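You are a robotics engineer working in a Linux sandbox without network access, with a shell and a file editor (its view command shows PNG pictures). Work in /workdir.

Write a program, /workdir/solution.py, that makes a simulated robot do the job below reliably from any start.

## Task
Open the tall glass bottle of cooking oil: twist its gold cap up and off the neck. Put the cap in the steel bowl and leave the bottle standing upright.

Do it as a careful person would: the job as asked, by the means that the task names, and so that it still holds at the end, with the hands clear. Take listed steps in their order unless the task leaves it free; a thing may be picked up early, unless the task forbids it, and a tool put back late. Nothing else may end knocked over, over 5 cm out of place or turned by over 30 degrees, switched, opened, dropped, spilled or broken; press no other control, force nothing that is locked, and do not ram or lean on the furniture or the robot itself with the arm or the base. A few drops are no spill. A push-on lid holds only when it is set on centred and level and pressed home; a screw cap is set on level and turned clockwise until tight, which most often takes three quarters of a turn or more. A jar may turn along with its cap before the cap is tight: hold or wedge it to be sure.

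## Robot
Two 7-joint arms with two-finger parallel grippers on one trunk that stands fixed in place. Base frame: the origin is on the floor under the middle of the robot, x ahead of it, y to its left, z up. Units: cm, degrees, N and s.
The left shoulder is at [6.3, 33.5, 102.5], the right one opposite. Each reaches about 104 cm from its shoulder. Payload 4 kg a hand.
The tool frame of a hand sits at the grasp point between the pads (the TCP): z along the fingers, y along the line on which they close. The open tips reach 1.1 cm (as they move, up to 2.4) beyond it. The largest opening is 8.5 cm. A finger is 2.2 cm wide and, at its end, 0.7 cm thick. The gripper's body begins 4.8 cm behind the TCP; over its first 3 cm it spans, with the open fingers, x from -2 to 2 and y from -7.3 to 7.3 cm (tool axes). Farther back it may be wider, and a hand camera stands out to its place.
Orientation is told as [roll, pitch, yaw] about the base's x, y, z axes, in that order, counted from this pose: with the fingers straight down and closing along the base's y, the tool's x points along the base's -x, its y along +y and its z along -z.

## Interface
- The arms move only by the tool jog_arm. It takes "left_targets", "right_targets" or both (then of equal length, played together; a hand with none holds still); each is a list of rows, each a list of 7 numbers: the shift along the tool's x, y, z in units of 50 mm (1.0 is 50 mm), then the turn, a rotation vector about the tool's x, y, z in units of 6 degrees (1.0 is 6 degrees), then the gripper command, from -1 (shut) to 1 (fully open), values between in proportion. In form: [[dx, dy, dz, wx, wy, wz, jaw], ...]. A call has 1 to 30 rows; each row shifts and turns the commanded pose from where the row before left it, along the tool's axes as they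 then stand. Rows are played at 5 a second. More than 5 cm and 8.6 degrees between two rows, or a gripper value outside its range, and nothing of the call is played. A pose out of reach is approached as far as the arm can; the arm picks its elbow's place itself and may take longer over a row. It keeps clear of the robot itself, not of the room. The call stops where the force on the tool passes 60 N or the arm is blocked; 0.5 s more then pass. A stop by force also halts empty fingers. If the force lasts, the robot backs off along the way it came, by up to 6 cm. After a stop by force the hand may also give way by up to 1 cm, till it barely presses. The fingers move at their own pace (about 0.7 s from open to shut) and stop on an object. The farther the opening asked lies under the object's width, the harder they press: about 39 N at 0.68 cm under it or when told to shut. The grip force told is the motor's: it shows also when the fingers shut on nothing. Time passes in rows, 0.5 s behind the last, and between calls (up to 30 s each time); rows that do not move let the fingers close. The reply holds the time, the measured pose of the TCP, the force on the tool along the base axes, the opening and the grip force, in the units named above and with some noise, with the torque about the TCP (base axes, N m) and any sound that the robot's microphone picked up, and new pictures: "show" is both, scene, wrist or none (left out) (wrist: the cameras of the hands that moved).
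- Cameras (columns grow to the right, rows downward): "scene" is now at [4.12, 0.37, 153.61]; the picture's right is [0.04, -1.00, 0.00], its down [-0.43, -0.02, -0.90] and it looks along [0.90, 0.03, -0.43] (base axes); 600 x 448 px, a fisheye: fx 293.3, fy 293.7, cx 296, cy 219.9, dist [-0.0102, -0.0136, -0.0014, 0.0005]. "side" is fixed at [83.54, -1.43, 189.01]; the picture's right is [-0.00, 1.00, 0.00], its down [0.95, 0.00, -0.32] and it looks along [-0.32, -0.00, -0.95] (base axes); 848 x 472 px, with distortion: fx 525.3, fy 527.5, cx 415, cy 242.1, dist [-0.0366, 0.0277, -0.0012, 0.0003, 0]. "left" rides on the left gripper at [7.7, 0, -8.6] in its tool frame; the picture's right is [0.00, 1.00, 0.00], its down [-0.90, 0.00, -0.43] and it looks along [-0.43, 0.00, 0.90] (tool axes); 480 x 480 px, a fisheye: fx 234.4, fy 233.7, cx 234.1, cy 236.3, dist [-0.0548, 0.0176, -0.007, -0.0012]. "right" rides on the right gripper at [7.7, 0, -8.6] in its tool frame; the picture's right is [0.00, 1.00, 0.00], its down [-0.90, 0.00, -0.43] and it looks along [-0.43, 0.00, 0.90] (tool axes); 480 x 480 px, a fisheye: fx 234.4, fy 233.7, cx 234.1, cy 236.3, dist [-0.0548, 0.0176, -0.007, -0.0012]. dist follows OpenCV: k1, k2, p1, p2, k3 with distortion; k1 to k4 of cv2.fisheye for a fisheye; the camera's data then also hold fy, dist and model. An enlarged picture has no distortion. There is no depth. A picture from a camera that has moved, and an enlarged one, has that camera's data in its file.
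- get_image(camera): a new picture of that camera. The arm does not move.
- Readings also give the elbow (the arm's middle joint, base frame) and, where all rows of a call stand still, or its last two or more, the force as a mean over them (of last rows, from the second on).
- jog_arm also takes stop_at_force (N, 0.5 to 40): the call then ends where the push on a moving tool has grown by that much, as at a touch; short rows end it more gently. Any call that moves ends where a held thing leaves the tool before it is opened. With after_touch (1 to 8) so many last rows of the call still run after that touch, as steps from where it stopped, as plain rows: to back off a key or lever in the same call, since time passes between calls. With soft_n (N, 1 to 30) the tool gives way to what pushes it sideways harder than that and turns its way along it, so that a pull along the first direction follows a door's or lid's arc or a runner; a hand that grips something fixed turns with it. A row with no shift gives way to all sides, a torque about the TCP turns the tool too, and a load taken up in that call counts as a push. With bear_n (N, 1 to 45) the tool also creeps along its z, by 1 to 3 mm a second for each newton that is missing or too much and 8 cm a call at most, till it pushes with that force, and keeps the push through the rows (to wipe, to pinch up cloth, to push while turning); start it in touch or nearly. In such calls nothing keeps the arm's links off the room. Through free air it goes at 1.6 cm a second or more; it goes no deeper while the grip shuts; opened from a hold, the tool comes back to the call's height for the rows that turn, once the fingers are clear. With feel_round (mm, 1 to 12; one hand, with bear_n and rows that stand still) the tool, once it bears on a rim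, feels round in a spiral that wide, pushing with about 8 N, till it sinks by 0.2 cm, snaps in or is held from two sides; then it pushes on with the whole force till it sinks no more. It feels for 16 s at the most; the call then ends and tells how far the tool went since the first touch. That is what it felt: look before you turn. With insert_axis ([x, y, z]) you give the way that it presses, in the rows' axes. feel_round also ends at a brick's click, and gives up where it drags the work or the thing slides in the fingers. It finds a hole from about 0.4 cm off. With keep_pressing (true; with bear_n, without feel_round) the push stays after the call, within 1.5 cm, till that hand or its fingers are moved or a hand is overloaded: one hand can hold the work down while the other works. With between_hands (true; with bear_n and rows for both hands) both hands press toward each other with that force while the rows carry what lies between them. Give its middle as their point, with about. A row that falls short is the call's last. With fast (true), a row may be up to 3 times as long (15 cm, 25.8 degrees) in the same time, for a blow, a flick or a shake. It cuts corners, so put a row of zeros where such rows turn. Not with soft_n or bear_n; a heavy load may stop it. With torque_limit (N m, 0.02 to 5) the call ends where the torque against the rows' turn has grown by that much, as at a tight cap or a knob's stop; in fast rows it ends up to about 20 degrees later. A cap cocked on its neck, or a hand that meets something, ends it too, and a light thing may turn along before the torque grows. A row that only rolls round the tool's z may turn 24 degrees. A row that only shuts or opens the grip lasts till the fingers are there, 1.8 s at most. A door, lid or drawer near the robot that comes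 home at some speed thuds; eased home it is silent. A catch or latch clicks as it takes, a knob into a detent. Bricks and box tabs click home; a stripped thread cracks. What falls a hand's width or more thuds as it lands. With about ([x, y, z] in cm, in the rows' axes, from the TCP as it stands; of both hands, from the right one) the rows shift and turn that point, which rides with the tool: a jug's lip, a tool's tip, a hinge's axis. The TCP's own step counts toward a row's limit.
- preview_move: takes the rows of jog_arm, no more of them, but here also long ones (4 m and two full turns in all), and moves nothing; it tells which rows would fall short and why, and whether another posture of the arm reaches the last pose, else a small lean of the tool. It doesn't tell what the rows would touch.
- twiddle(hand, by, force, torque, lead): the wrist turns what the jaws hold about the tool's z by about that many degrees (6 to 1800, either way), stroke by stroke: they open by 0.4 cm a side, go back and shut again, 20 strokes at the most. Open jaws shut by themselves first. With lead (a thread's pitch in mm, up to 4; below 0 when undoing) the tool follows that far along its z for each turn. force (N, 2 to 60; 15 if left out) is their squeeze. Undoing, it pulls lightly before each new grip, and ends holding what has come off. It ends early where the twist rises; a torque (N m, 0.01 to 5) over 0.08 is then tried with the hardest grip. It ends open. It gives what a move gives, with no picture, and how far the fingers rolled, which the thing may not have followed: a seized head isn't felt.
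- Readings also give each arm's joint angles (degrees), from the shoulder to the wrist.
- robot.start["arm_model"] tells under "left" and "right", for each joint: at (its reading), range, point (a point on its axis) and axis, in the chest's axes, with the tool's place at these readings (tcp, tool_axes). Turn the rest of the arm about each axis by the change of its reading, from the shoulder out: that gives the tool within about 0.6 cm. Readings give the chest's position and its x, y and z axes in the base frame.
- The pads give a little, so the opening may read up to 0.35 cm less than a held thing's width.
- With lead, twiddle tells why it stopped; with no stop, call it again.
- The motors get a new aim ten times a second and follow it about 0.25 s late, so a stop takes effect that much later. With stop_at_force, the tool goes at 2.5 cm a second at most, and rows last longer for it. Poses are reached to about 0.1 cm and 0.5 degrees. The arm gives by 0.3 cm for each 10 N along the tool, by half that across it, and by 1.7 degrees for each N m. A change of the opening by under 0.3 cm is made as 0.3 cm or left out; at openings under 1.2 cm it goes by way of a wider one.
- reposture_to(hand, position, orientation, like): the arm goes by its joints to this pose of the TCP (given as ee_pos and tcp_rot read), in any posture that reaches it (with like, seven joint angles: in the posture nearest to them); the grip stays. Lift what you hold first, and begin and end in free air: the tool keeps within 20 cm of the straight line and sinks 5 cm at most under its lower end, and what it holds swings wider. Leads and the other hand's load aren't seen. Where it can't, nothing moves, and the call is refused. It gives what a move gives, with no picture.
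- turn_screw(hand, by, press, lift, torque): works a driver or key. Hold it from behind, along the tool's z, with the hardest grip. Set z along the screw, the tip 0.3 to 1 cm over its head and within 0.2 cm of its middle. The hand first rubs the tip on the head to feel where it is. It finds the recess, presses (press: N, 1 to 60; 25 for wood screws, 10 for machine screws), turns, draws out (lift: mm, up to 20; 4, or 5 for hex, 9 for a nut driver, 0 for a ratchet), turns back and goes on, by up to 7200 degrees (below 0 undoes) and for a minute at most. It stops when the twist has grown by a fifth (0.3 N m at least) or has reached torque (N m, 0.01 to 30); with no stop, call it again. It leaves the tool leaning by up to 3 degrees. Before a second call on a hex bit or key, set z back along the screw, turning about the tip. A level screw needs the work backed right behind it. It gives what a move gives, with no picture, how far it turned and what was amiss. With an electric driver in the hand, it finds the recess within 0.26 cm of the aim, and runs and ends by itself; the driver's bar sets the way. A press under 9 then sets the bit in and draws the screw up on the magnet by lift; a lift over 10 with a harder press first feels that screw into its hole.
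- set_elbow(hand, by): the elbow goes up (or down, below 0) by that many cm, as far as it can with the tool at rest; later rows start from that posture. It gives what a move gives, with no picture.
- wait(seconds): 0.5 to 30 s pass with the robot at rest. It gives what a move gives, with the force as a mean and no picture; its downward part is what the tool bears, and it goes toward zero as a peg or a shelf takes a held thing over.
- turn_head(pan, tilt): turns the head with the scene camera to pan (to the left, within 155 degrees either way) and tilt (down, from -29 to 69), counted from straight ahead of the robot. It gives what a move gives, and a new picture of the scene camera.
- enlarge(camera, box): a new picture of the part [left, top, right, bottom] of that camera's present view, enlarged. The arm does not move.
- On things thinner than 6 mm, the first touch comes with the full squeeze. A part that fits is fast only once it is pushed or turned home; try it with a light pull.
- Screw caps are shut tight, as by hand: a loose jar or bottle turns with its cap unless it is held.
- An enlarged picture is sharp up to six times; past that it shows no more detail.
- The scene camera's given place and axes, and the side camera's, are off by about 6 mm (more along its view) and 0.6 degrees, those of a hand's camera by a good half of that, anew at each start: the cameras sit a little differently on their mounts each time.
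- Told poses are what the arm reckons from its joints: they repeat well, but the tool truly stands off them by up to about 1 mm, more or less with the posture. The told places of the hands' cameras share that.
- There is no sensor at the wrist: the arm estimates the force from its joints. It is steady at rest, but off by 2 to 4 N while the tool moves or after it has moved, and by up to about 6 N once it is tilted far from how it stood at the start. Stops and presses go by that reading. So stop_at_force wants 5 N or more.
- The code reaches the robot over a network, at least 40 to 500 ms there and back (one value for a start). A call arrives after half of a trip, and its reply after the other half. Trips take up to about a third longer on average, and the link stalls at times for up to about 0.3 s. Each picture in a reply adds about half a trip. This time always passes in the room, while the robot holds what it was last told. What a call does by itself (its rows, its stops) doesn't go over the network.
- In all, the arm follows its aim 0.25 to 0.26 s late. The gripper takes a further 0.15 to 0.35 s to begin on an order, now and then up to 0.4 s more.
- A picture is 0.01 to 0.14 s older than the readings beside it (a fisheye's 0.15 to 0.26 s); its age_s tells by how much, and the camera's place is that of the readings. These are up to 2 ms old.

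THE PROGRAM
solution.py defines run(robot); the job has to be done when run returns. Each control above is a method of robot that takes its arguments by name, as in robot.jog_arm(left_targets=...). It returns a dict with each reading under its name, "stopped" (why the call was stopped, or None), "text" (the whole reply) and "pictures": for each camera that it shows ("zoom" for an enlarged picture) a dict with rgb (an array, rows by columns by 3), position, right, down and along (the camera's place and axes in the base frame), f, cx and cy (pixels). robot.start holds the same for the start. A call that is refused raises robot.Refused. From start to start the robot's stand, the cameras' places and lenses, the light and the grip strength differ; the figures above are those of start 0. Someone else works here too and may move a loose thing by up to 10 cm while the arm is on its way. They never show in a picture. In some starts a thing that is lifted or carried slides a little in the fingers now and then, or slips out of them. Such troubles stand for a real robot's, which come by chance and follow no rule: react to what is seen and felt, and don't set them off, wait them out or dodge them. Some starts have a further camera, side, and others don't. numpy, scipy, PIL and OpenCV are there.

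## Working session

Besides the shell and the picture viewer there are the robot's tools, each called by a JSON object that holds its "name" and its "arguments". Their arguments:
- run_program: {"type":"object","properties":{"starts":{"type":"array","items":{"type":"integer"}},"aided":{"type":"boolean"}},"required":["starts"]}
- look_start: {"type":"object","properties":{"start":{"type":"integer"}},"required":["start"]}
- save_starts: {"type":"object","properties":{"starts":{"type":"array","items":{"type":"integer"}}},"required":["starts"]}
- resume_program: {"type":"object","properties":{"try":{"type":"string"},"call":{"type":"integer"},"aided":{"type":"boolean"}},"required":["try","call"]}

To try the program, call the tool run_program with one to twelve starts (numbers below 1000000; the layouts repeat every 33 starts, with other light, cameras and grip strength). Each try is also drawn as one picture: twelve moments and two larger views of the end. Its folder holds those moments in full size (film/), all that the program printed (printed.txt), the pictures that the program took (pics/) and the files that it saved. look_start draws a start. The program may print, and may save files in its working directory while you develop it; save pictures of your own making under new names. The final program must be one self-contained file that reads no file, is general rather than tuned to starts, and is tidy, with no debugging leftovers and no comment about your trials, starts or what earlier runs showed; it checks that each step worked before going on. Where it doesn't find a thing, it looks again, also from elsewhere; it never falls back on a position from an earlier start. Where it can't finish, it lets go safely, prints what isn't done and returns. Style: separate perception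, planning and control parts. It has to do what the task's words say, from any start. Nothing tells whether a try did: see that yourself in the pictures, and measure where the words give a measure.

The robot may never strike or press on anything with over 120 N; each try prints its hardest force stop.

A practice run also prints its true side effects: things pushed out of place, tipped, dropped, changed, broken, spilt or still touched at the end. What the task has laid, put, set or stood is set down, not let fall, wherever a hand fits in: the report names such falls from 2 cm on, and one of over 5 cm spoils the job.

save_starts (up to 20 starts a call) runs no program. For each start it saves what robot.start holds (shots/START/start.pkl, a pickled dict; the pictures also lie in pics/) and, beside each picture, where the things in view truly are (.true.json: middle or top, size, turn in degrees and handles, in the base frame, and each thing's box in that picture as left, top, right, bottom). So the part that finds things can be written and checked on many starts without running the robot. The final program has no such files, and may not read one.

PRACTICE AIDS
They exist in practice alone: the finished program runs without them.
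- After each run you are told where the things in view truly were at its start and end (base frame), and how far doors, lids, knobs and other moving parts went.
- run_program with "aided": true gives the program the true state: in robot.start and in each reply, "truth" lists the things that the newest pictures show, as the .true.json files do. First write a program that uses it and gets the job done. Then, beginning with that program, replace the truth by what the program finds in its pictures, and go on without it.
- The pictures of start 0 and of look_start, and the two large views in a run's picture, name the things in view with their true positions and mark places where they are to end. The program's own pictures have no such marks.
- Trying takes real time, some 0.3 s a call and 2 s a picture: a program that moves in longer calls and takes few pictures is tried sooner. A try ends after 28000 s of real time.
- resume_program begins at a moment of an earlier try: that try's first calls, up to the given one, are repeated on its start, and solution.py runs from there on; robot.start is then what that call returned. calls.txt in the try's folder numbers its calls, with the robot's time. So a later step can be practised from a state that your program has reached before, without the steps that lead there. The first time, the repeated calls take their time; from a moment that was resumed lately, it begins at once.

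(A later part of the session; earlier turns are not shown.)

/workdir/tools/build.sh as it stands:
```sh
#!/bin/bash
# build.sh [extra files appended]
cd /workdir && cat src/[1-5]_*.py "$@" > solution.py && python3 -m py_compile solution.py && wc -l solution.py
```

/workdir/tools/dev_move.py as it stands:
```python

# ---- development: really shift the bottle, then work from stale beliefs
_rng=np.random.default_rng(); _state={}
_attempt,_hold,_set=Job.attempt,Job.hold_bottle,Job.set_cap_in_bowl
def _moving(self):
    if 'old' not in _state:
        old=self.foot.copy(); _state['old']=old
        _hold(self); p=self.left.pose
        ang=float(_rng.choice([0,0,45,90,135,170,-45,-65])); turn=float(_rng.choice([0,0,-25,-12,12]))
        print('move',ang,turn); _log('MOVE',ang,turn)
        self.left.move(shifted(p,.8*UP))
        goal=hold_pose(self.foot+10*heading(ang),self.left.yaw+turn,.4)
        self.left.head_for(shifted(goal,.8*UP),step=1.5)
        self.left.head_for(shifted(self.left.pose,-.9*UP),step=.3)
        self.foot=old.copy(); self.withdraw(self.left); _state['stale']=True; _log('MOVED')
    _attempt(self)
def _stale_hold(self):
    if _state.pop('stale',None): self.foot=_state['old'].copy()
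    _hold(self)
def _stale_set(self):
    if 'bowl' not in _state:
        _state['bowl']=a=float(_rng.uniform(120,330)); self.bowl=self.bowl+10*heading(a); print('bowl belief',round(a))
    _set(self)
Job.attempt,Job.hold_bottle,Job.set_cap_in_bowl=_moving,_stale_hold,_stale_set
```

{"name": "run_program", "arguments": {"starts": [3407,15881,28460,47119,90213,131072,250006,333334,481516,612345,777001,999983]}}

```text
start 3407: the program ran to its end; ended at 131 s after 79 calls; force stops 0; side effects: none; picture: runs/020_start3407/film.png
truly, at the start (base frame, cm): canola oil bottle middle [81.0, 0.0, 99.4], turned 180.0 degrees
truly, at the end (base frame, cm): canola oil bottle middle [81.0, -0.2, 99.4], turned 179.0 degrees; washing machine program dial middle [55.6, 3.5, 77.6], turned to -0.0 degrees (shut 0.0, open 315.0); washing machine soap drawer middle [64.7, 21.5, 77.0], slid to 0.0 (shut 0.0, open 20.0); steel bowl middle [68.0, -14.0, 88.2], turned 180.0 degrees; lid middle [67.3, -14.0, 86.4], turned 72.0 degrees
truly, parts that move: washing machine program dial turns from 0 (shut) to 315 (open) degrees: -0 at the start, -0 to -0 on the way, -0 at the end; washing machine soap drawer slides from 0 (shut) to 200 (open) mm: 0 at the start, 0 to 0 on the way, 0 at the end; washing machine stop cock turns from 0 (shut) to 90 (open) degrees: 90 at the start, 90 to 90 on the way, 90 at the end
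Done: the cap lies in the bowl and the open bottle stands upright.

start 15881: the program ran to its end; ended at 133 s after 83 calls; force stops 0; side effects: none; picture: runs/020_start15881/film.png
truly, at the start (base frame, cm): canola oil bottle middle [81.0, 0.0, 99.4], turned 180.0 degrees
truly, at the end (base frame, cm): canola oil bottle middle [81.1, -0.3, 99.4], turned 179.0 degrees; washing machine program dial middle [55.6, 3.5, 77.6], turned to -0.0 degrees (shut 0.0, open 315.0); washing machine soap drawer middle [64.7, 21.5, 77.0], slid to 0.0 (shut 0.0, open 20.0); steel bowl middle [68.0, -14.0, 88.2], turned 180.0 degrees; lid middle [67.3, -14.1, 86.4], turned 70.0 degrees
truly, parts that move: washing machine program dial turns from 0 (shut) to 315 (open) degrees: -0 at the start, -0 to -0 on the way, -0 at the end; washing machine soap drawer slides from 0 (shut) to 200 (open) mm: 0 at the start, 0 to 0 on the way, 0 at the end; washing machine stop cock turns from 0 (shut) to 90 (open) degrees: 90 at the start, 90 to 90 on the way, 90 at the end
Done: the cap lies in the bowl and the open bottle stands upright.

start 28460: the program ran to its end; ended at 152 s after 79 calls; force stops 0; side effects: none; picture: runs/020_start28460/film.png
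truly, at the start (base frame, cm): canola oil bottle middle [81.0, 0.0, 99.4], turned 180.0 degrees
truly, at the end (base frame, cm): canola oil bottle middle [81.0, -0.2, 99.4], turned 180.0 degrees; washing machine program dial middle [55.6, 3.5, 77.6], turned to -0.0 degrees (shut 0.0, open 315.0); washing machine soap drawer middle [64.7, 21.5, 77.0], slid to 0.0 (shut 0.0, open 20.0); steel bowl middle [68.0, -14.0, 88.2], turned 180.0 degrees; lid middle [67.2, -13.8, 86.4], turned 72.0 degrees
truly, parts that move: washing machine program dial turns from 0 (shut) to 315 (open) degrees: -0 at the start, -0 to -0 on the way, -0 at the end; washing machine soap drawer slides from 0 (shut) to 200 (open) mm: 0 at the start, 0 to 0 on the way, 0 at the end; washing machine stop cock turns from 0 (shut) to 90 (open) degrees: 90 at the start, 90 to 90 on the way, 90 at the end
Done: the cap lies in the bowl and the open bottle stands upright.

start 47119: the program ran to its end; ended at 129 s after 75 calls; force stops 0; side effects: none; picture: runs/020_start47119/film.png
truly, at the start (base frame, cm): canola oil bottle middle [81.0, 0.0, 99.4], turned 180.0 degrees
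truly, at the end (base frame, cm): canola oil bottle middle [81.1, -0.1, 99.4], turned 180.0 degrees; washing machine program dial middle [55.6, 3.5, 77.6], turned to -0.0 degrees (shut 0.0, open 315.0); washing machine soap drawer middle [64.7, 21.5, 77.0], slid to 0.0 (shut 0.0, open 20.0); steel bowl middle [68.0, -14.0, 88.2], turned 180.0 degrees; lid middle [67.3, -14.7, 86.4], turned 70.0 degrees
truly, parts that move: washing machine program dial turns from 0 (shut) to 315 (open) degrees: -0 at the start, -0 to -0 on the way, -0 at the end; washing machine soap drawer slides from 0 (shut) to 200 (open) mm: 0 at the start, 0 to 0 on the way, 0 at the end; washing machine stop cock turns from 0 (shut) to 90 (open) degrees: 90 at the start, 90 to 90 on the way, 90 at the end
Done: the cap lies in the bowl and the open bottle stands upright.

start 90213: the program ran to its end; ended at 132 s after 81 calls; force stops 0; side effects: none; picture: runs/020_start90213/film.png
truly, at the start (base frame, cm): canola oil bottle middle [86.0, 0.0, 99.4], turned 180.0 degrees
truly, at the end (base frame, cm): canola oil bottle middle [86.2, 0.2, 99.4], turned -180.0 degrees; washing machine program dial middle [60.6, 3.5, 77.6], turned to -0.0 degrees (shut 0.0, open 315.0); washing machine soap drawer middle [69.7, 21.5, 77.0], slid to 0.0 (shut 0.0, open 20.0); steel bowl middle [73.0, -14.0, 88.2], turned 180.0 degrees; lid middle [72.6, -14.3, 86.4], turned 78.0 degrees
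truly, parts that move: washing machine program dial turns from 0 (shut) to 315 (open) degrees: -0 at the start, -0 to -0 on the way, -0 at the end; washing machine soap drawer slides from 0 (shut) to 200 (open) mm: 0 at the start, 0 to 0 on the way, 0 at the end; washing machine stop cock turns from 0 (shut) to 90 (open) degrees: 90 at the start, 90 to 90 on the way, 90 at the end
Done: the cap lies in the bowl and the open bottle stands upright.

start 131072: the program ran to its end; ended at 122 s after 80 calls; force stops 0; side effects: none; picture: runs/020_start131072/film.png
truly, at the start (base frame, cm): canola oil bottle middle [81.0, 0.0, 99.4], turned 180.0 degrees
truly, at the end (base frame, cm): canola oil bottle middle [81.1, 0.2, 99.4], turned -179.0 degrees; washing machine program dial middle [55.6, 3.5, 77.6], turned to -0.0 degrees (shut 0.0, open 315.0); washing machine soap drawer middle [64.7, 21.5, 77.0], slid to 0.0 (shut 0.0, open 20.0); steel bowl middle [68.0, -14.0, 88.2], turned 180.0 degrees; lid middle [67.6, -13.6, 86.4], turned 79.0 degrees
truly, parts that move: washing machine program dial turns from 0 (shut) to 315 (open) degrees: -0 at the start, -0 to -0 on the way, -0 at the end; washing machine soap drawer slides from 0 (shut) to 200 (open) mm: 0 at the start, 0 to 0 on the way, 0 at the end; washing machine stop cock turns from 0 (shut) to 90 (open) degrees: 90 at the start, 90 to 90 on the way, 90 at the end
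Done: the cap lies in the bowl and the open bottle stands upright.

start 250006: the program ran to its end; ended at 124 s after 79 calls; force stops 0; side effects: none; picture: runs/020_start250006/film.png
truly, at the start (base frame, cm): canola oil bottle middle [81.0, 0.0, 99.4], turned 180.0 degrees
truly, at the end (base frame, cm): canola oil bottle middle [81.1, -0.2, 99.4], turned 179.0 degrees; washing machine program dial middle [55.6, 3.5, 77.6], turned to -0.0 degrees (shut 0.0, open 315.0); washing machine soap drawer middle [64.7, 21.5, 77.0], slid to 0.0 (shut 0.0, open 20.0); steel bowl middle [68.0, -14.0, 88.2], turned -180.0 degrees; lid middle [67.9, -14.0, 86.4], turned 74.0 degrees
truly, parts that move: washing machine program dial turns from 0 (shut) to 315 (open) degrees: -0 at the start, -0 to -0 on the way, -0 at the end; washing machine soap drawer slides from 0 (shut) to 200 (open) mm: 0 at the start, 0 to 0 on the way, 0 at the end; washing machine stop cock turns from 0 (shut) to 90 (open) degrees: 90 at the start, 90 to 90 on the way, 90 at the end
Done: the cap lies in the bowl and the open bottle stands upright.

start 333334: the program ran to its end; ended at 161 s after 79 calls; force stops 0; side effects: none; picture: runs/020_start333334/film.png
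truly, at the start (base frame, cm): canola oil bottle middle [86.0, 0.0, 99.4], turned 180.0 degrees
truly, at the end (base frame, cm): canola oil bottle middle [86.1, -0.2, 99.4], turned 180.0 degrees; washing machine program dial middle [60.6, 3.5, 77.6], turned to -0.0 degrees (shut 0.0, open 315.0); washing machine soap drawer middle [69.7, 21.5, 77.0], slid to 0.0 (shut 0.0, open 20.0); steel bowl middle [73.0, -14.0, 88.2], turned 180.0 degrees; lid middle [72.2, -14.4, 86.4], turned 74.0 degrees
truly, parts that move: washing machine program dial turns from 0 (shut) to 315 (open) degrees: -0 at the start, -0 to -0 on the way, -0 at the end; washing machine soap drawer slides from 0 (shut) to 200 (open) mm: 0 at the start, 0 to 0 on the way, 0 at the end; washing machine stop cock turns from 0 (shut) to 90 (open) degrees: 90 at the start, 90 to 90 on the way, 90 at the end
Done: the cap lies in the bowl and the open bottle stands upright.

start 481516: the program ran to its end; ended at 158 s after 79 calls; force stops 0; side effects: none; picture: runs/020_start481516/film.png
truly, at the start (base frame, cm): canola oil bottle middle [86.0, 0.0, 99.4], turned 180.0 degrees
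truly, at the end (base frame, cm): canola oil bottle middle [86.1, 0.2, 99.4], turned -179.0 degrees; washing machine program dial middle [60.6, 3.5, 77.6], turned to -0.0 degrees (shut 0.0, open 315.0); washing machine soap drawer middle [69.7, 21.5, 77.0], slid to 0.0 (shut 0.0, open 20.0); steel bowl middle [73.0, -14.0, 88.2], turned 180.0 degrees; lid middle [72.1, -14.2, 86.4], turned 75.0 degrees
truly, parts that move: washing machine program dial turns from 0 (shut) to 315 (open) degrees: -0 at the start, -0 to -0 on the way, -0 at the end; washing machine soap drawer slides from 0 (shut) to 200 (open) mm: 0 at the start, 0 to 0 on the way, 0 at the end; washing machine stop cock turns from 0 (shut) to 90 (open) degrees: 90 at the start, 90 to 90 on the way, 90 at the end
Done: the cap lies in the bowl and the open bottle stands upright.

start 612345: the program ran to its end; ended at 128 s after 79 calls; force stops 0; side effects: none; picture: runs/020_start612345/film.png
truly, at the start (base frame, cm): canola oil bottle middle [81.0, 0.0, 99.4], turned 180.0 degrees
truly, at the end (base frame, cm): canola oil bottle middle [81.1, 0.1, 99.4], turned -180.0 degrees; washing machine program dial middle [55.6, 3.5, 77.6], turned to -0.0 degrees (shut 0.0, open 315.0); washing machine soap drawer middle [64.7, 21.5, 77.0], slid to 0.0 (shut 0.0, open 20.0); steel bowl middle [68.0, -14.0, 88.2], turned 180.0 degrees; lid middle [67.5, -14.2, 86.4], turned 77.0 degrees
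truly, parts that move: washing machine program dial turns from 0 (shut) to 315 (open) degrees: -0 at the start, -0 to -0 on the way, -0 at the end; washing machine soap drawer slides from 0 (shut) to 200 (open) mm: 0 at the start, 0 to 0 on the way, 0 at the end; washing machine stop cock turns from 0 (shut) to 90 (open) degrees: 90 at the start, 90 to 90 on the way, 90 at the end
Done: the cap lies in the bowl and the open bottle stands upright.

start 777001: the program ran to its end; ended at 150 s after 79 calls; force stops 0; side effects: none; picture: runs/020_start777001/film.png
truly, at the start (base frame, cm): canola oil bottle middle [86.0, 0.0, 99.4], turned 180.0 degrees
truly, at the end (base frame, cm): canola oil bottle middle [86.0, 0.0, 99.4], turned -180.0 degrees; washing machine program dial middle [60.6, 3.5, 77.6], turned to -0.0 degrees (shut 0.0, open 315.0); washing machine soap drawer middle [69.7, 21.5, 77.0], slid to 0.0 (shut 0.0, open 20.0); steel bowl middle [73.0, -14.0, 88.2], turned 180.0 degrees; lid middle [73.2, -14.5, 86.4], turned 77.0 degrees
truly, parts that move: washing machine program dial turns from 0 (shut) to 315 (open) degrees: -0 at the start, -0 to -0 on the way, -0 at the end; washing machine soap drawer slides from 0 (shut) to 200 (open) mm: 0 at the start, 0 to 0 on the way, 0 at the end; washing machine stop cock turns from 0 (shut) to 90 (open) degrees: 90 at the start, 90 to 90 on the way, 90 at the end
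Done: the cap lies in the bowl and the open bottle stands upright.

start 999983: the program ran to its end; ended at 138 s after 79 calls; force stops 0; side effects: none; picture: runs/020_start999983/film.png
truly, at the start (base frame, cm): canola oil bottle middle [81.0, 0.0, 99.4], turned 180.0 degrees
truly, at the end (base frame, cm): canola oil bottle middle [81.1, -0.1, 99.4], turned 180.0 degrees; washing machine program dial middle [55.6, 3.5, 77.6], turned to -0.0 degrees (shut 0.0, open 315.0); washing machine soap drawer middle [64.7, 21.5, 77.0], slid to 0.0 (shut 0.0, open 20.0); steel bowl middle [68.0, -14.0, 88.2], turned -180.0 degrees; lid middle [66.7, -13.8, 86.4], turned 66.0 degrees
truly, parts that move: washing machine program dial turns from 0 (shut) to 315 (open) degrees: -0 at the start, -0 to -0 on the way, -0 at the end; washing machine soap drawer slides from 0 (shut) to 200 (open) mm: 0 at the start, 0 to 0 on the way, 0 at the end; washing machine stop cock turns from 0 (shut) to 90 (open) degrees: 90 at the start, 90 to 90 on the way, 90 at the end
Done: the cap lies in the bowl and the open bottle stands upright.
```

```bash
cd /workdir && cp solution.py /tmp/final_solution.py && tools/build.sh tools/devwrap.py tools/dev_move.py
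```

```text
991 solution.py
```

{"name": "run_program", "arguments": {"starts": [150,151,152,153,154,155,156,157], "aided": true}}

```text
start 150: the program ran to its end; ended at 185 s after 109 calls; force stops 0; side effects: none; picture: runs/021_start150/film.png
truly, at the start (base frame, cm): canola oil bottle middle [86.0, 0.0, 99.4], turned 180.0 degrees
truly, at the end (base frame, cm): canola oil bottle middle [93.1, -7.9, 99.4], turned 178.0 degrees; steel bowl middle [72.9, -14.0, 88.2], turned -180.0 degrees; lid middle [72.1, -13.8, 86.4], turned 95.0 degrees; washing machine program dial middle [60.6, 3.5, 77.6], turned to -0.0 degrees (shut 0.0, open 315.0); washing machine soap drawer middle [69.7, 21.5, 77.0], slid to 0.0 (shut 0.0, open 20.0)
truly, parts that move: washing machine program dial turns from 0 (shut) to 315 (open) degrees: -0 at the start, -0 to -0 on the way, -0 at the end; washing machine soap drawer slides from 0 (shut) to 200 (open) mm: 0 at the start, 0 to 0 on the way, 0 at the end; washing machine stop cock turns from 0 (shut) to 90 (open) degrees: 90 at the start, 90 to 90 on the way, 90 at the end
move -45.0 0.0
bowl belief 262
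Done: the cap lies in the bowl and the open bottle stands upright.

start 151: the program ran to its end; ended at 167 s after 110 calls; force stops 0; side effects: none; picture: runs/021_start151/film.png
truly, at the start (base frame, cm): canola oil bottle middle [81.0, 0.0, 99.4], turned 180.0 degrees
truly, at the end (base frame, cm): canola oil bottle middle [91.0, 0.0, 99.4], turned 179.0 degrees; washing machine soap drawer middle [64.7, 21.5, 77.0], slid to 0.0 (shut 0.0, open 20.0); steel bowl middle [68.0, -14.0, 88.2], turned 180.0 degrees; washing machine program dial middle [55.6, 3.5, 77.6], turned to -0.0 degrees (shut 0.0, open 315.0); lid middle [67.8, -14.4, 86.4], turned 89.0 degrees; duster middle [104.8, -3.4, 140.1], its own corners [[112.7, 6.4, 140.1], [97.9, 6.9, 140.1], [97.3, -12.8, 140.2], [112.0, -13.2, 140.3]], 100% lying open
truly, parts that move: washing machine program dial turns from 0 (shut) to 315 (open) degrees: -0 at the start, -0 to -0 on the way, -0 at the end; washing machine soap drawer slides from 0 (shut) to 200 (open) mm: 0 at the start, 0 to 0 on the way, 0 at the end; washing machine stop cock turns from 0 (shut) to 90 (open) degrees: 90 at the start, 90 to 90 on the way, 90 at the end
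move 0.0 0.0
bowl belief 182
Done: the cap lies in the bowl and the open bottle stands upright.

start 152: the program ran to its end; ended at 209 s after 113 calls; force stops 0; side effects: none; picture: runs/021_start152/film.png
truly, at the start (base frame, cm): canola oil bottle middle [86.0, 0.0, 99.4], turned 180.0 degrees
truly, at the end (base frame, cm): canola oil bottle middle [76.3, 1.7, 99.4], turned 168.0 degrees; washing machine program dial middle [60.6, 3.5, 77.6], turned to -0.0 degrees (shut 0.0, open 315.0)
truly, parts that move: washing machine program dial turns from 0 (shut) to 315 (open) degrees: -0 at the start, -0 to -0 on the way, -0 at the end; washing machine soap drawer slides from 0 (shut) to 200 (open) mm: 0 at the start, 0 to 0 on the way, 0 at the end; washing machine stop cock turns from 0 (shut) to 90 (open) degrees: 90 at the start, 90 to 90 on the way, 90 at the end; tumble dryer start button slides from 0 (shut) to 2 (open) mm: -0 at the start, -0 to -0 on the way, -0 at the end; washing machine power button slides from 0 (shut) to 2 (open) mm: -0 at the start, -0 to -0 on the way, -0 at the end
move 170.0 -12.0
bowl belief 196
Done: the cap lies in the bowl and the open bottle stands upright.

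start 153: the program ran to its end; ended at 158 s after 112 calls; force stops 0; side effects: none; picture: runs/021_start153/film.png
truly, at the start (base frame, cm): canola oil bottle middle [81.0, 0.0, 99.4], turned 180.0 degrees
truly, at the end (base frame, cm): canola oil bottle middle [81.0, 9.6, 99.4], turned 166.0 degrees; washing machine soap drawer middle [64.7, 21.5, 77.0], slid to 0.0 (shut 0.0, open 20.0); steel bowl middle [68.0, -14.0, 88.2], turned 180.0 degrees; washing machine program dial middle [55.6, 3.5, 77.6], turned to -0.0 degrees (shut 0.0, open 315.0); lid middle [67.2, -14.4, 86.4], turned 56.0 degrees
truly, parts that move: washing machine program dial turns from 0 (shut) to 315 (open) degrees: -0 at the start, -0 to -0 on the way, -0 at the end; washing machine soap drawer slides from 0 (shut) to 200 (open) mm: 0 at the start, 0 to 0 on the way, 0 at the end; washing machine stop cock turns from 0 (shut) to 90 (open) degrees: 90 at the start, 90 to 90 on the way, 90 at the end
move 90.0 -12.0
bowl belief 192
Done: the cap lies in the bowl and the open bottle stands upright.

start 154: the program ran to its end; ended at 170 s after 105 calls; force stops 0; side effects: none; picture: runs/021_start154/film.png
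truly, at the start (base frame, cm): canola oil bottle middle [86.0, 0.0, 99.4], turned 180.0 degrees
truly, at the end (base frame, cm): canola oil bottle middle [86.1, 0.6, 99.4], turned -179.0 degrees; washing machine program dial middle [60.6, 3.5, 77.6], turned to -0.0 degrees (shut 0.0, open 315.0); washing machine soap drawer middle [69.7, 21.5, 77.0], slid to 0.0 (shut 0.0, open 20.0); steel bowl middle [73.0, -14.0, 88.2], turned 180.0 degrees; lid middle [71.7, -13.8, 86.4], turned 69.0 degrees
truly, parts that move: washing machine program dial turns from 0 (shut) to 315 (open) degrees: -0 at the start, -0 to -0 on the way, -0 at the end; washing machine soap drawer slides from 0 (shut) to 200 (open) mm: 0 at the start, 0 to 0 on the way, 0 at the end; washing machine stop cock turns from 0 (shut) to 90 (open) degrees: 90 at the start, 90 to 90 on the way, 90 at the end
move 135.0 0.0
Setback: the left hand did not arrive: it fell short.
bowl belief 240
Done: the cap lies in the bowl and the open bottle stands upright.

start 155: the program ran to its end; ended at 194 s after 117 calls; force stops 0; side effects: none; picture: runs/021_start155/film.png
truly, at the start (base frame, cm): canola oil bottle middle [81.0, 0.0, 99.4], turned 180.0 degrees
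truly, at the end (base frame, cm): canola oil bottle middle [91.0, -0.4, 99.4], turned 153.0 degrees; washing machine soap drawer middle [64.7, 21.5, 77.0], slid to 0.0 (shut 0.0, open 20.0); steel bowl middle [68.0, -14.0, 88.2], turned 180.0 degrees; washing machine program dial middle [55.6, 3.5, 77.6], turned to -0.0 degrees (shut 0.0, open 315.0); lid middle [67.7, -14.4, 86.4], turned 65.0 degrees; duster middle [104.8, -3.4, 140.1], its own corners [[112.7, 6.4, 140.1], [97.9, 6.9, 140.1], [97.3, -12.8, 140.2], [112.0, -13.2, 140.3]], 100% lying open
truly, parts that move: washing machine program dial turns from 0 (shut) to 315 (open) degrees: -0 at the start, -0 to -0 on the way, -0 at the end; washing machine soap drawer slides from 0 (shut) to 200 (open) mm: 0 at the start, 0 to 0 on the way, 0 at the end; washing machine stop cock turns from 0 (shut) to 90 (open) degrees: 90 at the start, 90 to 90 on the way, 90 at the end
move 0.0 -25.0
bowl belief 238
Done: the cap lies in the bowl and the open bottle stands upright.

start 156: the program ran to its end; ended at 168 s after 110 calls; force stops 0; side effects: none; picture: runs/021_start156/film.png
truly, at the start (base frame, cm): canola oil bottle middle [86.0, 0.0, 99.4], turned 180.0 degrees
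truly, at the end (base frame, cm): canola oil bottle middle [86.0, 9.9, 99.4], turned -180.0 degrees; washing machine soap drawer middle [69.7, 21.5, 77.0], slid to 0.0 (shut 0.0, open 20.0); steel bowl middle [73.0, -14.0, 88.2], turned 180.0 degrees; washing machine program dial middle [60.6, 3.5, 77.6], turned to -0.0 degrees (shut 0.0, open 315.0); lid middle [73.1, -14.2, 86.4], turned 80.0 degrees
truly, parts that move: washing machine program dial turns from 0 (shut) to 315 (open) degrees: -0 at the start, -0 to -0 on the way, -0 at the end; washing machine soap drawer slides from 0 (shut) to 200 (open) mm: 0 at the start, 0 to 0 on the way, 0 at the end; washing machine stop cock turns from 0 (shut) to 90 (open) degrees: 90 at the start, 90 to 90 on the way, 90 at the end
move 90.0 0.0
bowl belief 195
Done: the cap lies in the bowl and the open bottle stands upright.

start 157: the program ran to its end; ended at 216 s after 140 calls; force stops 0; side effects: none; picture: runs/021_start157/film.png
truly, at the start (base frame, cm): canola oil bottle middle [81.0, 0.0, 99.4], turned 180.0 degrees
truly, at the end (base frame, cm): canola oil bottle middle [74.1, 6.7, 99.4], turned -172.0 degrees; washing machine program dial middle [55.6, 3.5, 77.6], turned to -0.0 degrees (shut 0.0, open 315.0); washing machine soap drawer middle [64.7, 21.5, 77.0], slid to 0.0 (shut 0.0, open 20.0); tumble dryer start button middle [54.4, 39.5, 76.0], slid to -0.0 (shut 0.0, open 0.2); steel bowl middle [68.0, -14.0, 88.2], turned 180.0 degrees; lid middle [66.6, -15.0, 86.4], turned 75.0 degrees
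truly, parts that move: washing machine program dial turns from 0 (shut) to 315 (open) degrees: -0 at the start, -0 to -0 on the way, -0 at the end; washing machine soap drawer slides from 0 (shut) to 200 (open) mm: 0 at the start, 0 to 0 on the way, 0 at the end; washing machine stop cock turns from 0 (shut) to 90 (open) degrees: 90 at the start, 90 to 90 on the way, 90 at the end; washing machine power button slides from 0 (shut) to 2 (open) mm: -0 at the start, -0 to -0 on the way, -0 at the end; tumble dryer start button slides from 0 (shut) to 2 (open) mm: -0 at the start, -0 to -0 on the way, -0 at the end
move 135.0 12.0
Setback: the right hand did not arrive: it fell short.
Setback: the left hand did not arrive: it fell short.
Setback: the left hand did not arrive: it fell short.
Setback: the left hand did not arrive: it fell short.
bowl belief 278
Setback: the left hand did not arrive: it fell short.
Done: the cap lies in the bowl and the open bottle stands upright.
```

```bash
cd /workdir && tools/build.sh && md5sum solution.py /tmp/final_solution.py; for s in 150 151 152 153 154 155 156 157; do echo $s $(grep 'TRUTH lid' runs/021_start$s/log.txt | tail -1) maxtilt $(grep 'TRUTH canola' runs/021_start$s/log.txt | awk '{print $NF}' | sort -n | tail -1); done
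```

```text
934 solution.py
d505c271317df4464b2bb8aa66809455  solution.py
d505c271317df4464b2bb8aa66809455  /tmp/final_solution.py
150 TRUTH lid [72.1, -13.8, 86.4] 95.0 0 maxtilt 1
151 TRUTH lid [67.8, -14.4, 86.4] 89.0 0 maxtilt 1
152 TRUTH lid [72.5, -13.9, 86.4] 66.0 0 maxtilt 1
153 TRUTH lid [67.2, -14.4, 86.4] 56.0 0 maxtilt 1
154 TRUTH lid [71.7, -13.8, 86.4] 69.0 0 maxtilt 1
155 TRUTH lid [67.7, -14.4, 86.4] 65.0 0 maxtilt 1
156 TRUTH lid [73.1, -14.2, 86.4] 80.0 0 maxtilt 1
157 TRUTH lid [66.6, -15.0, 86.4] 75.0 0 maxtilt 0
```

```bash
cd /workdir && awk '/MOVE /{f=1} f' runs/021_start154/log.txt | grep -v '   pic\|spot_capped' | cut -c1-170 | head -8; grep -B2 'MOVE ' runs/021_start154/log.txt | cut -c1-170; echo; awk '/MOVED/{f=1} f' runs/021_start157/log.txt | grep -v '   pic\|spot_capped\|measure_cap' | cut -c1-170 | head -70
```

```text
MOVE 135.0 0.0
    TRUTH canola oil bottle [86.0, 0.5, 99.7] -179.0 1
    TRUTH lid [86.2, 0.7, 113.4] -179.0 1
  35.7 _moving          jog l p[84.75 0.49 98.56] y-0 p3 F[-1.1, -0.8, -7.2] w6.21 e[39, 16, 123] q[28, 61, -12, 77, -41, -58, 35] 
    TRUTH canola oil bottle [86.0, 0.2, 99.4] -179.0 0
    TRUTH lid [86.0, 0.1, 113.2] -179.0 0
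  36.7 _moving          jog l p[84.78 0.22 99.94] y-0 p2 F[0.8, 1.0, 0.9] w6.15 e[39, 16, 123] q[28, 60, -12, 76, -41, -58, 36] 
  38.6 withdraw         jog r p[56.67 -14.77 133.94] y20 p42 F[2.7, 2.6, -1.8] w8.53 e[7, -33, 144] q[23, 1, 4, 70, -1, 61, 1] 
    TRUTH lid [86.0, 0.5, 113.2] -179.0 1
  34.8 hold_bottle      jog l p[84.72 0.27 98.30] y-0 p3 F[-1.1, -2.1, -0.2] w6.21 e[39, 16, 123] q[28, 62, -12, 77, -40, -59, 35] 
MOVE 135.0 0.0

MOVED
    find_bowl -> [68.33 -13.81 84.81]
  49.7 hold_bottle      jog l p[54.43 14.91 115.81] y-25 p15 F[3.4, -4.2, 3.7] w8.47 e[5, 35, 145] q[45, -4, 30, 134, 20, -27, -14] 
  52.5 approach_bottle  jog l p[63.54 0.09 99.18] y0 p3 F[2.6, -0.1, 1.9] w8.47 e[19, 3, 129] q[69, 51, 26, 112, -56, -60, 4] 
  54.7 approach_bottle  jog l p[60.33 0.12 99.32] y-0 p3 F[5.4, 0.1, 1.2] w8.47 e[17, 3, 129] q[72, 50, 25, 116, -59, -62, 4] 
  56.3 approach_bottle  jog l p[53.86 6.63 98.98] y0 p3 F[4.2, -1.1, 3.1] w8.47 e[15, 3, 131] q[75, 47, 24, 133, -57, -71, -7] 
  58.6 approach_bottle  jog l p[60.74 6.68 98.60] y0 p3 F[2.7, 0.6, 1.1] w8.47 e[19, 4, 130] q[67, 50, 26, 125, -49, -67, -6] 
  60.6 approach_bottle  jog l p[65.41 6.76 98.34] y0 p3 F[3.4, -1.2, 2.8] w8.47 e[22, 4, 129] q[62, 51, 28, 119, -45, -63, -6] 
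    measure_bottle_yaw -> 12.0
  62.8 hold_bottle      jog l p[66.82 6.72 98.14] y0 p3 F[2.1, -0.8, 2.2] w8.47 e[23, 4, 128] q[60, 52, 28, 117, -44, -62, -6] 
  64.6 hold_bottle      jog l p[73.36 6.70 97.77] y0 p3 F[2.7, -1.1, 1.3] w8.47 e[27, 5, 127] q[55, 55, 29, 107, -40, -55, -4] 
    TRUTH lid [74.1, 6.6, 113.2] -170.0 1
  66.7 hold_bottle      jog l p[73.35 6.71 97.87] y-0 p3 F[3.0, 1.2, 1.7] w6.53 e[26, 5, 127] q[54, 54, 29, 107, -40, -56, -4] 
    plan_swing -> Swing(cap=array([73.79, 6.71, 112.66]), pitch=25.0, first=np.float64(8.78742488285123), last=np.float64(68.78742488285123))
  68.2 survey_cap       jog r p[58.43 -11.01 127.83] y20 p42 F[-1.0, -0.1, -1.1] w5.51 e[9, -32, 144] q[22, 4, -3, 79, 4, 50, -6] 
  70.6 survey_cap       jog r p[62.81 4.28 118.37] y9 p26 F[-0.9, -0.1, -0.7] w5.51 e[13, -20, 142] q[62, 20, 20, 90, 63, 31, -82] 
  71.6 survey_cap       jog r p[62.78 4.38 118.35] y9 p26 F[-1.2, -0.8, -0.6] w5.51 e[13, -20, 142] q[62, 20, 20, 89, 63, 31, -83] 
  72.6 withdraw         jog r p[62.78 4.38 118.34] y9 p26 F[-1.0, -0.9, -0.6] w5.51 e[13, -20, 142] q[62, 20, 20, 89, 63, 31, -83] 
  75.0 withdraw         jog r p[48.71 -4.37 127.32] y20 p42 F[0.1, -0.4, -1.7] w5.51 e[5, -35, 145] q[53, -3, 8, 86, 23, 53, -31] 
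  75.9 withdraw         jog r p[48.86 -4.28 127.48] y20 p42 F[-0.7, 0.3, -1.3] w5.51 e[5, -35, 144] q[53, -2, 8, 86, 23, 53, -31] 
  77.5 withdraw         jog l p[73.34 6.67 97.80] y-0 p3 F[2.8, 0.4, 1.7] w8.47 e[27, 5, 127] q[54, 55, 28, 107, -40, -56, -4] 
  79.7 withdraw         jog l p[64.34 6.69 98.27] y-0 p3 F[4.2, 0.3, 2.7] w8.47 e[22, 4, 129] q[63, 50, 27, 120, -45, -64, -6] 
  84.7 withdraw         jog l p[53.70 14.90 107.75] y-14 p10 F[4.0, -1.0, 3.5] w8.47 e[28, 42, 137] q[-19, 35, -70, 145, -34, -81, 40] 
  86.0 withdraw         jog l p[53.59 15.02 107.96] y-14 p10 F[2.8, -2.3, 4.0] w8.47 e[34, 46, 131] q[-23, 48, -85, 145, -37, -90, 54] 
    find_bowl -> [68.49 -13.79 84.51]
  89.3 hold_bottle      jog l p[53.58 15.02 107.96] y-14 p10 F[2.8, -2.1, 4.0] w8.47 e[34, 46, 131] q[-23, 48, -85, 145, -37, -91, 54] 
  91.2 approach_bottle  jog l p[54.01 6.72 99.00] y-0 p3 F[4.4, 1.3, 3.2] w8.47 e[39, 19, 124] q[24, 59, -48, 131, -47, -117, 26] 
  93.5 approach_bottle  jog l p[60.65 6.69 98.66] y-0 p3 F[3.2, -2.0, 1.2] w8.47 e[38, 21, 127] q[22, 55, -37, 124, -41, -102, 27] 
  95.5 approach_bottle  jog l p[65.47 6.73 98.32] y0 p3 F[4.4, -0.4, 2.1] w8.47 e[39, 22, 127] q[19, 55, -34, 117, -37, -94, 29] 
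    measure_bottle_yaw -> 12.0
  97.7 hold_bottle      jog l p[66.85 6.59 98.22] y-0 p3 F[3.8, -0.1, 2.2] w8.47 e[39, 23, 126] q[18, 56, -34, 115, -35, -93, 31] 
  99.5 hold_bottle      jog l p[73.57 6.67 97.76] y0 p3 F[3.4, 0.7, 3.3] w8.47 e[40, 25, 125] q[14, 58, -33, 105, -31, -83, 34] 
 101.5 hold_bottle      jog l p[73.55 6.71 97.91] y-0 p3 F[4.8, 1.8, 2.8] w6.53 e[40, 25, 125] q[15, 58, -32, 105, -31, -83, 34] 
    plan_swing -> Swing(cap=array([73.89, 6.63, 112.71]), pitch=25.0, first=np.float64(8.700390331122257), last=np.float64(68.70039033112226))
 102.5 survey_cap       jog r p[48.86 -4.26 127.57] y20 p42 F[-0.7, -0.4, -0.2] w5.51 e[5, -35, 144] q[53, -2, 8, 86, 23, 53, -31] 
 104.9 survey_cap       jog r p[63.03 4.88 117.91] y9 p25 F[0.3, -1.0, -1.7] w5.51 e[14, -20, 142] q[61, 21, 17, 89, 67, 32, -87] 
 109.4 survey_cap       jog r p[69.88 -3.51 118.02] y69 p25 F[-0.5, 0.6, -0.9] w5.51 e[39, -51, 121] q[-27, 65, -99, 67, 40, 48, 31] 
    cancel_camera_error -> [74.10 6.57 113.42]
 113.1 surround_cap     set r p[69.89 -3.46 117.90] y69 p25 F[-0.8, -1.4, -1.4] w5.51 e[46, -45, 107] q[-14, 84, -141, 68, 88, 76, 14] 
 114.1 surround_cap     jog r p[70.82 -2.04 117.53] y69 p25 F[-1.1, -0.3, -1.3] w5.51 e[47, -43, 107] q[-12, 84, -141, 66, 90, 76, 14] 
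 115.6 surround_cap     jog r p[72.56 2.70 115.13] y69 p25 F[-0.6, -1.3, -1.2] w5.51 e[47, -40, 106] q[-7, 86, -138, 63, 93, 71, 16] 
 117.1 surround_cap     jog r p[73.92 6.09 113.43] y69 p25 F[-0.8, -0.4, -1.4] w5.51 e[48, -37, 105] q[-3, 87, -137, 59, 95, 69, 17] 
 120.1 unscrew          jog r p[73.61 6.41 113.60] y9 p25 F[0.2, 0.3, -1.1] w5.51 e[46, -26, 113] q[12, 76, -112, 74, 146, 93, -65] 
 121.7 unscrew          jog r p[73.57 6.52 113.53] y9 p25 F[0.0, 1.0, -0.1] w3.19 e[46, -26, 113] q[12, 76, -112, 74, 146, 93, -65] 
 124.7 unscrew          jog r p[73.85 6.10 113.62] y69 p25 F[0.6, 0.9, 1.3] w3.19 e[48, -38, 106] q[-4, 86, -136, 59, 93, 68, 17] 
 126.0 unscrew          jog r p[73.87 6.09 113.57] y69 p25 F[-0.2, -0.7, -1.7] w5.48 e[48, -38, 106] q[-4, 86, -135, 59, 93, 68, 17] 
 129.0 unscrew          jog r p[73.59 6.35 113.41] y9 p25 F[-0.3, -0.3, -1.8] w5.48 e[46, -26, 114] q[11, 76, -110, 75, 145, 93, -66] 
 130.6 unscrew          jog r p[73.51 6.47 113.50] y9 p25 F[-0.1, 1.2, -1.0] w3.25 e[46, -26, 114] q[11, 75, -110, 75, 145, 93, -66] 
 133.6 unscrew          jog r p[73.84 6.07 113.57] y69 p25 F[0.9, 1.3, 1.8] w3.25 e[48, -38, 106] q[-5, 86, -134, 60, 92, 66, 16] 
 134.9 unscrew          jog r p[73.88 5.98 113.46] y69 p25 F[0.0, -0.9, -1.4] w5.51 e[48, -38, 106] q[-5, 86, -134, 60, 92, 66, 16] 
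 137.7 unscrew          jog r p[73.54 6.43 113.46] y9 p25 F[-1.0, 0.0, -0.3] w5.51 e[46, -27, 114] q[11, 75, -110, 74, 144, 92, -66] 
 139.3 unscrew          jog r p[73.49 6.52 113.47] y9 p25 F[-1.6, 0.8, -0.4] w3.19 e[46, -27, 114] q[11, 75, -110, 74, 144, 92, -66] 
 142.3 unscrew          jog r p[73.82 6.06 113.56] y68 p25 F[-1.1, -0.2, 1.5] w3.19 e[48, -38, 106] q[-5, 86, -134, 60, 92, 67, 17] 
 143.7 unscrew          jog r p[73.85 6.06 113.46] y68 p25 F[-1.5, 0.0, -0.9] w5.51 e[48, -38, 106] q[-4, 85, -134, 59, 92, 67, 17] 
 146.6 unscrew          jog r p[73.43 6.55 113.45] y9 p25 F[0.3, -1.2, -1.6] w5.51 e[46, -26, 113] q[12, 76, -111, 74, 145, 93, -66] 
 148.7 unscrew          jog r p[73.44 6.54 113.47] y9 p25 F[0.2, 0.4, -0.9] w3.19 e[46, -26, 114] q[12, 76, -111, 74, 145, 93, -66] 
 151.8 unscrew          jog r p[73.80 6.05 113.53] y69 p25 F[0.4, -0.4, -0.1] w3.19 e[48, -38, 106] q[-5, 85, -134, 59, 92, 67, 17] 
 153.4 unscrew          jog r p[73.79 6.07 113.41] y69 p25 F[-1.0, -0.2, -1.6] w5.48 e[48, -38, 106] q[-5, 85, -134, 59, 92, 67, 16] 
 156.4 unscrew          jog r p[73.55 6.43 113.57] y9 p25 F[0.2, -1.2, -0.9] w5.48 e[46, -27, 114] q[10, 74, -109, 75, 143, 91, -67] 
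 157.8 unscrew          jog r p[73.51 6.57 113.57] y9 p25 F[-1.6, 0.6, -0.7] w3.19 e[46, -27, 114] q[11, 75, -109, 75, 144, 92, -67] 
 160.8 unscrew          jog r p[73.86 6.06 113.63] y68 p25 F[-0.5, 0.8, 1.6] w3.19 e[48, -38, 107] q[-5, 85, -132, 59, 91, 66, 17] 
    TRUTH lid [74.1, 6.6, 114.2] 129.0 0
 162.4 cap_comes_up     jog r p[73.86 6.04 114.34] y69 p25 F[-0.4, 0.0, -1.8] w3.19 e[48, -38, 107] q[-5, 84, -132, 58, 90, 66, 17] 
    TRUTH lid [74.1, 6.7, 116.8] 129.0 0
 164.3 open_bottle      jog r p[73.82 6.08 116.99] y69 p25 F[0.1, -1.7, -2.8] w3.19 e[47, -37, 109] q[-4, 81, -134, 55, 90, 68, 18] 
    TRUTH lid [68.8, -13.3, 116.9] 129.0 0
 167.3 open_bottle      jog r p[68.54 -13.87 117.03] y69 p25 F[0.3, 0.3, -0.9] w3.19 e[43, -53, 106] q[-26, 86, -141, 72, 80, 78, 18] 
 168.7 withdraw         jog l p[73.53 6.64 97.91] y-0 p3 F[3.2, 0.2, 3.0] w8.47 e[40, 25, 125] q[15, 58, -32, 105, -32, -82, 34] 
 170.7 withdraw         jog l p[64.51 6.67 98.41] y-0 p3 F[3.8, -0.6, 2.0] w8.47 e[39, 23, 127] q[19, 55, -35, 119, -38, -95, 29] 
 173.3 withdraw         jog l p[53.69 14.92 108.07] y-13 p10 F[3.0, -2.1, 3.7] w8.47 e[24, 39, 140] q[-15, 28, -61, 145, -32, -74, 32] 
```

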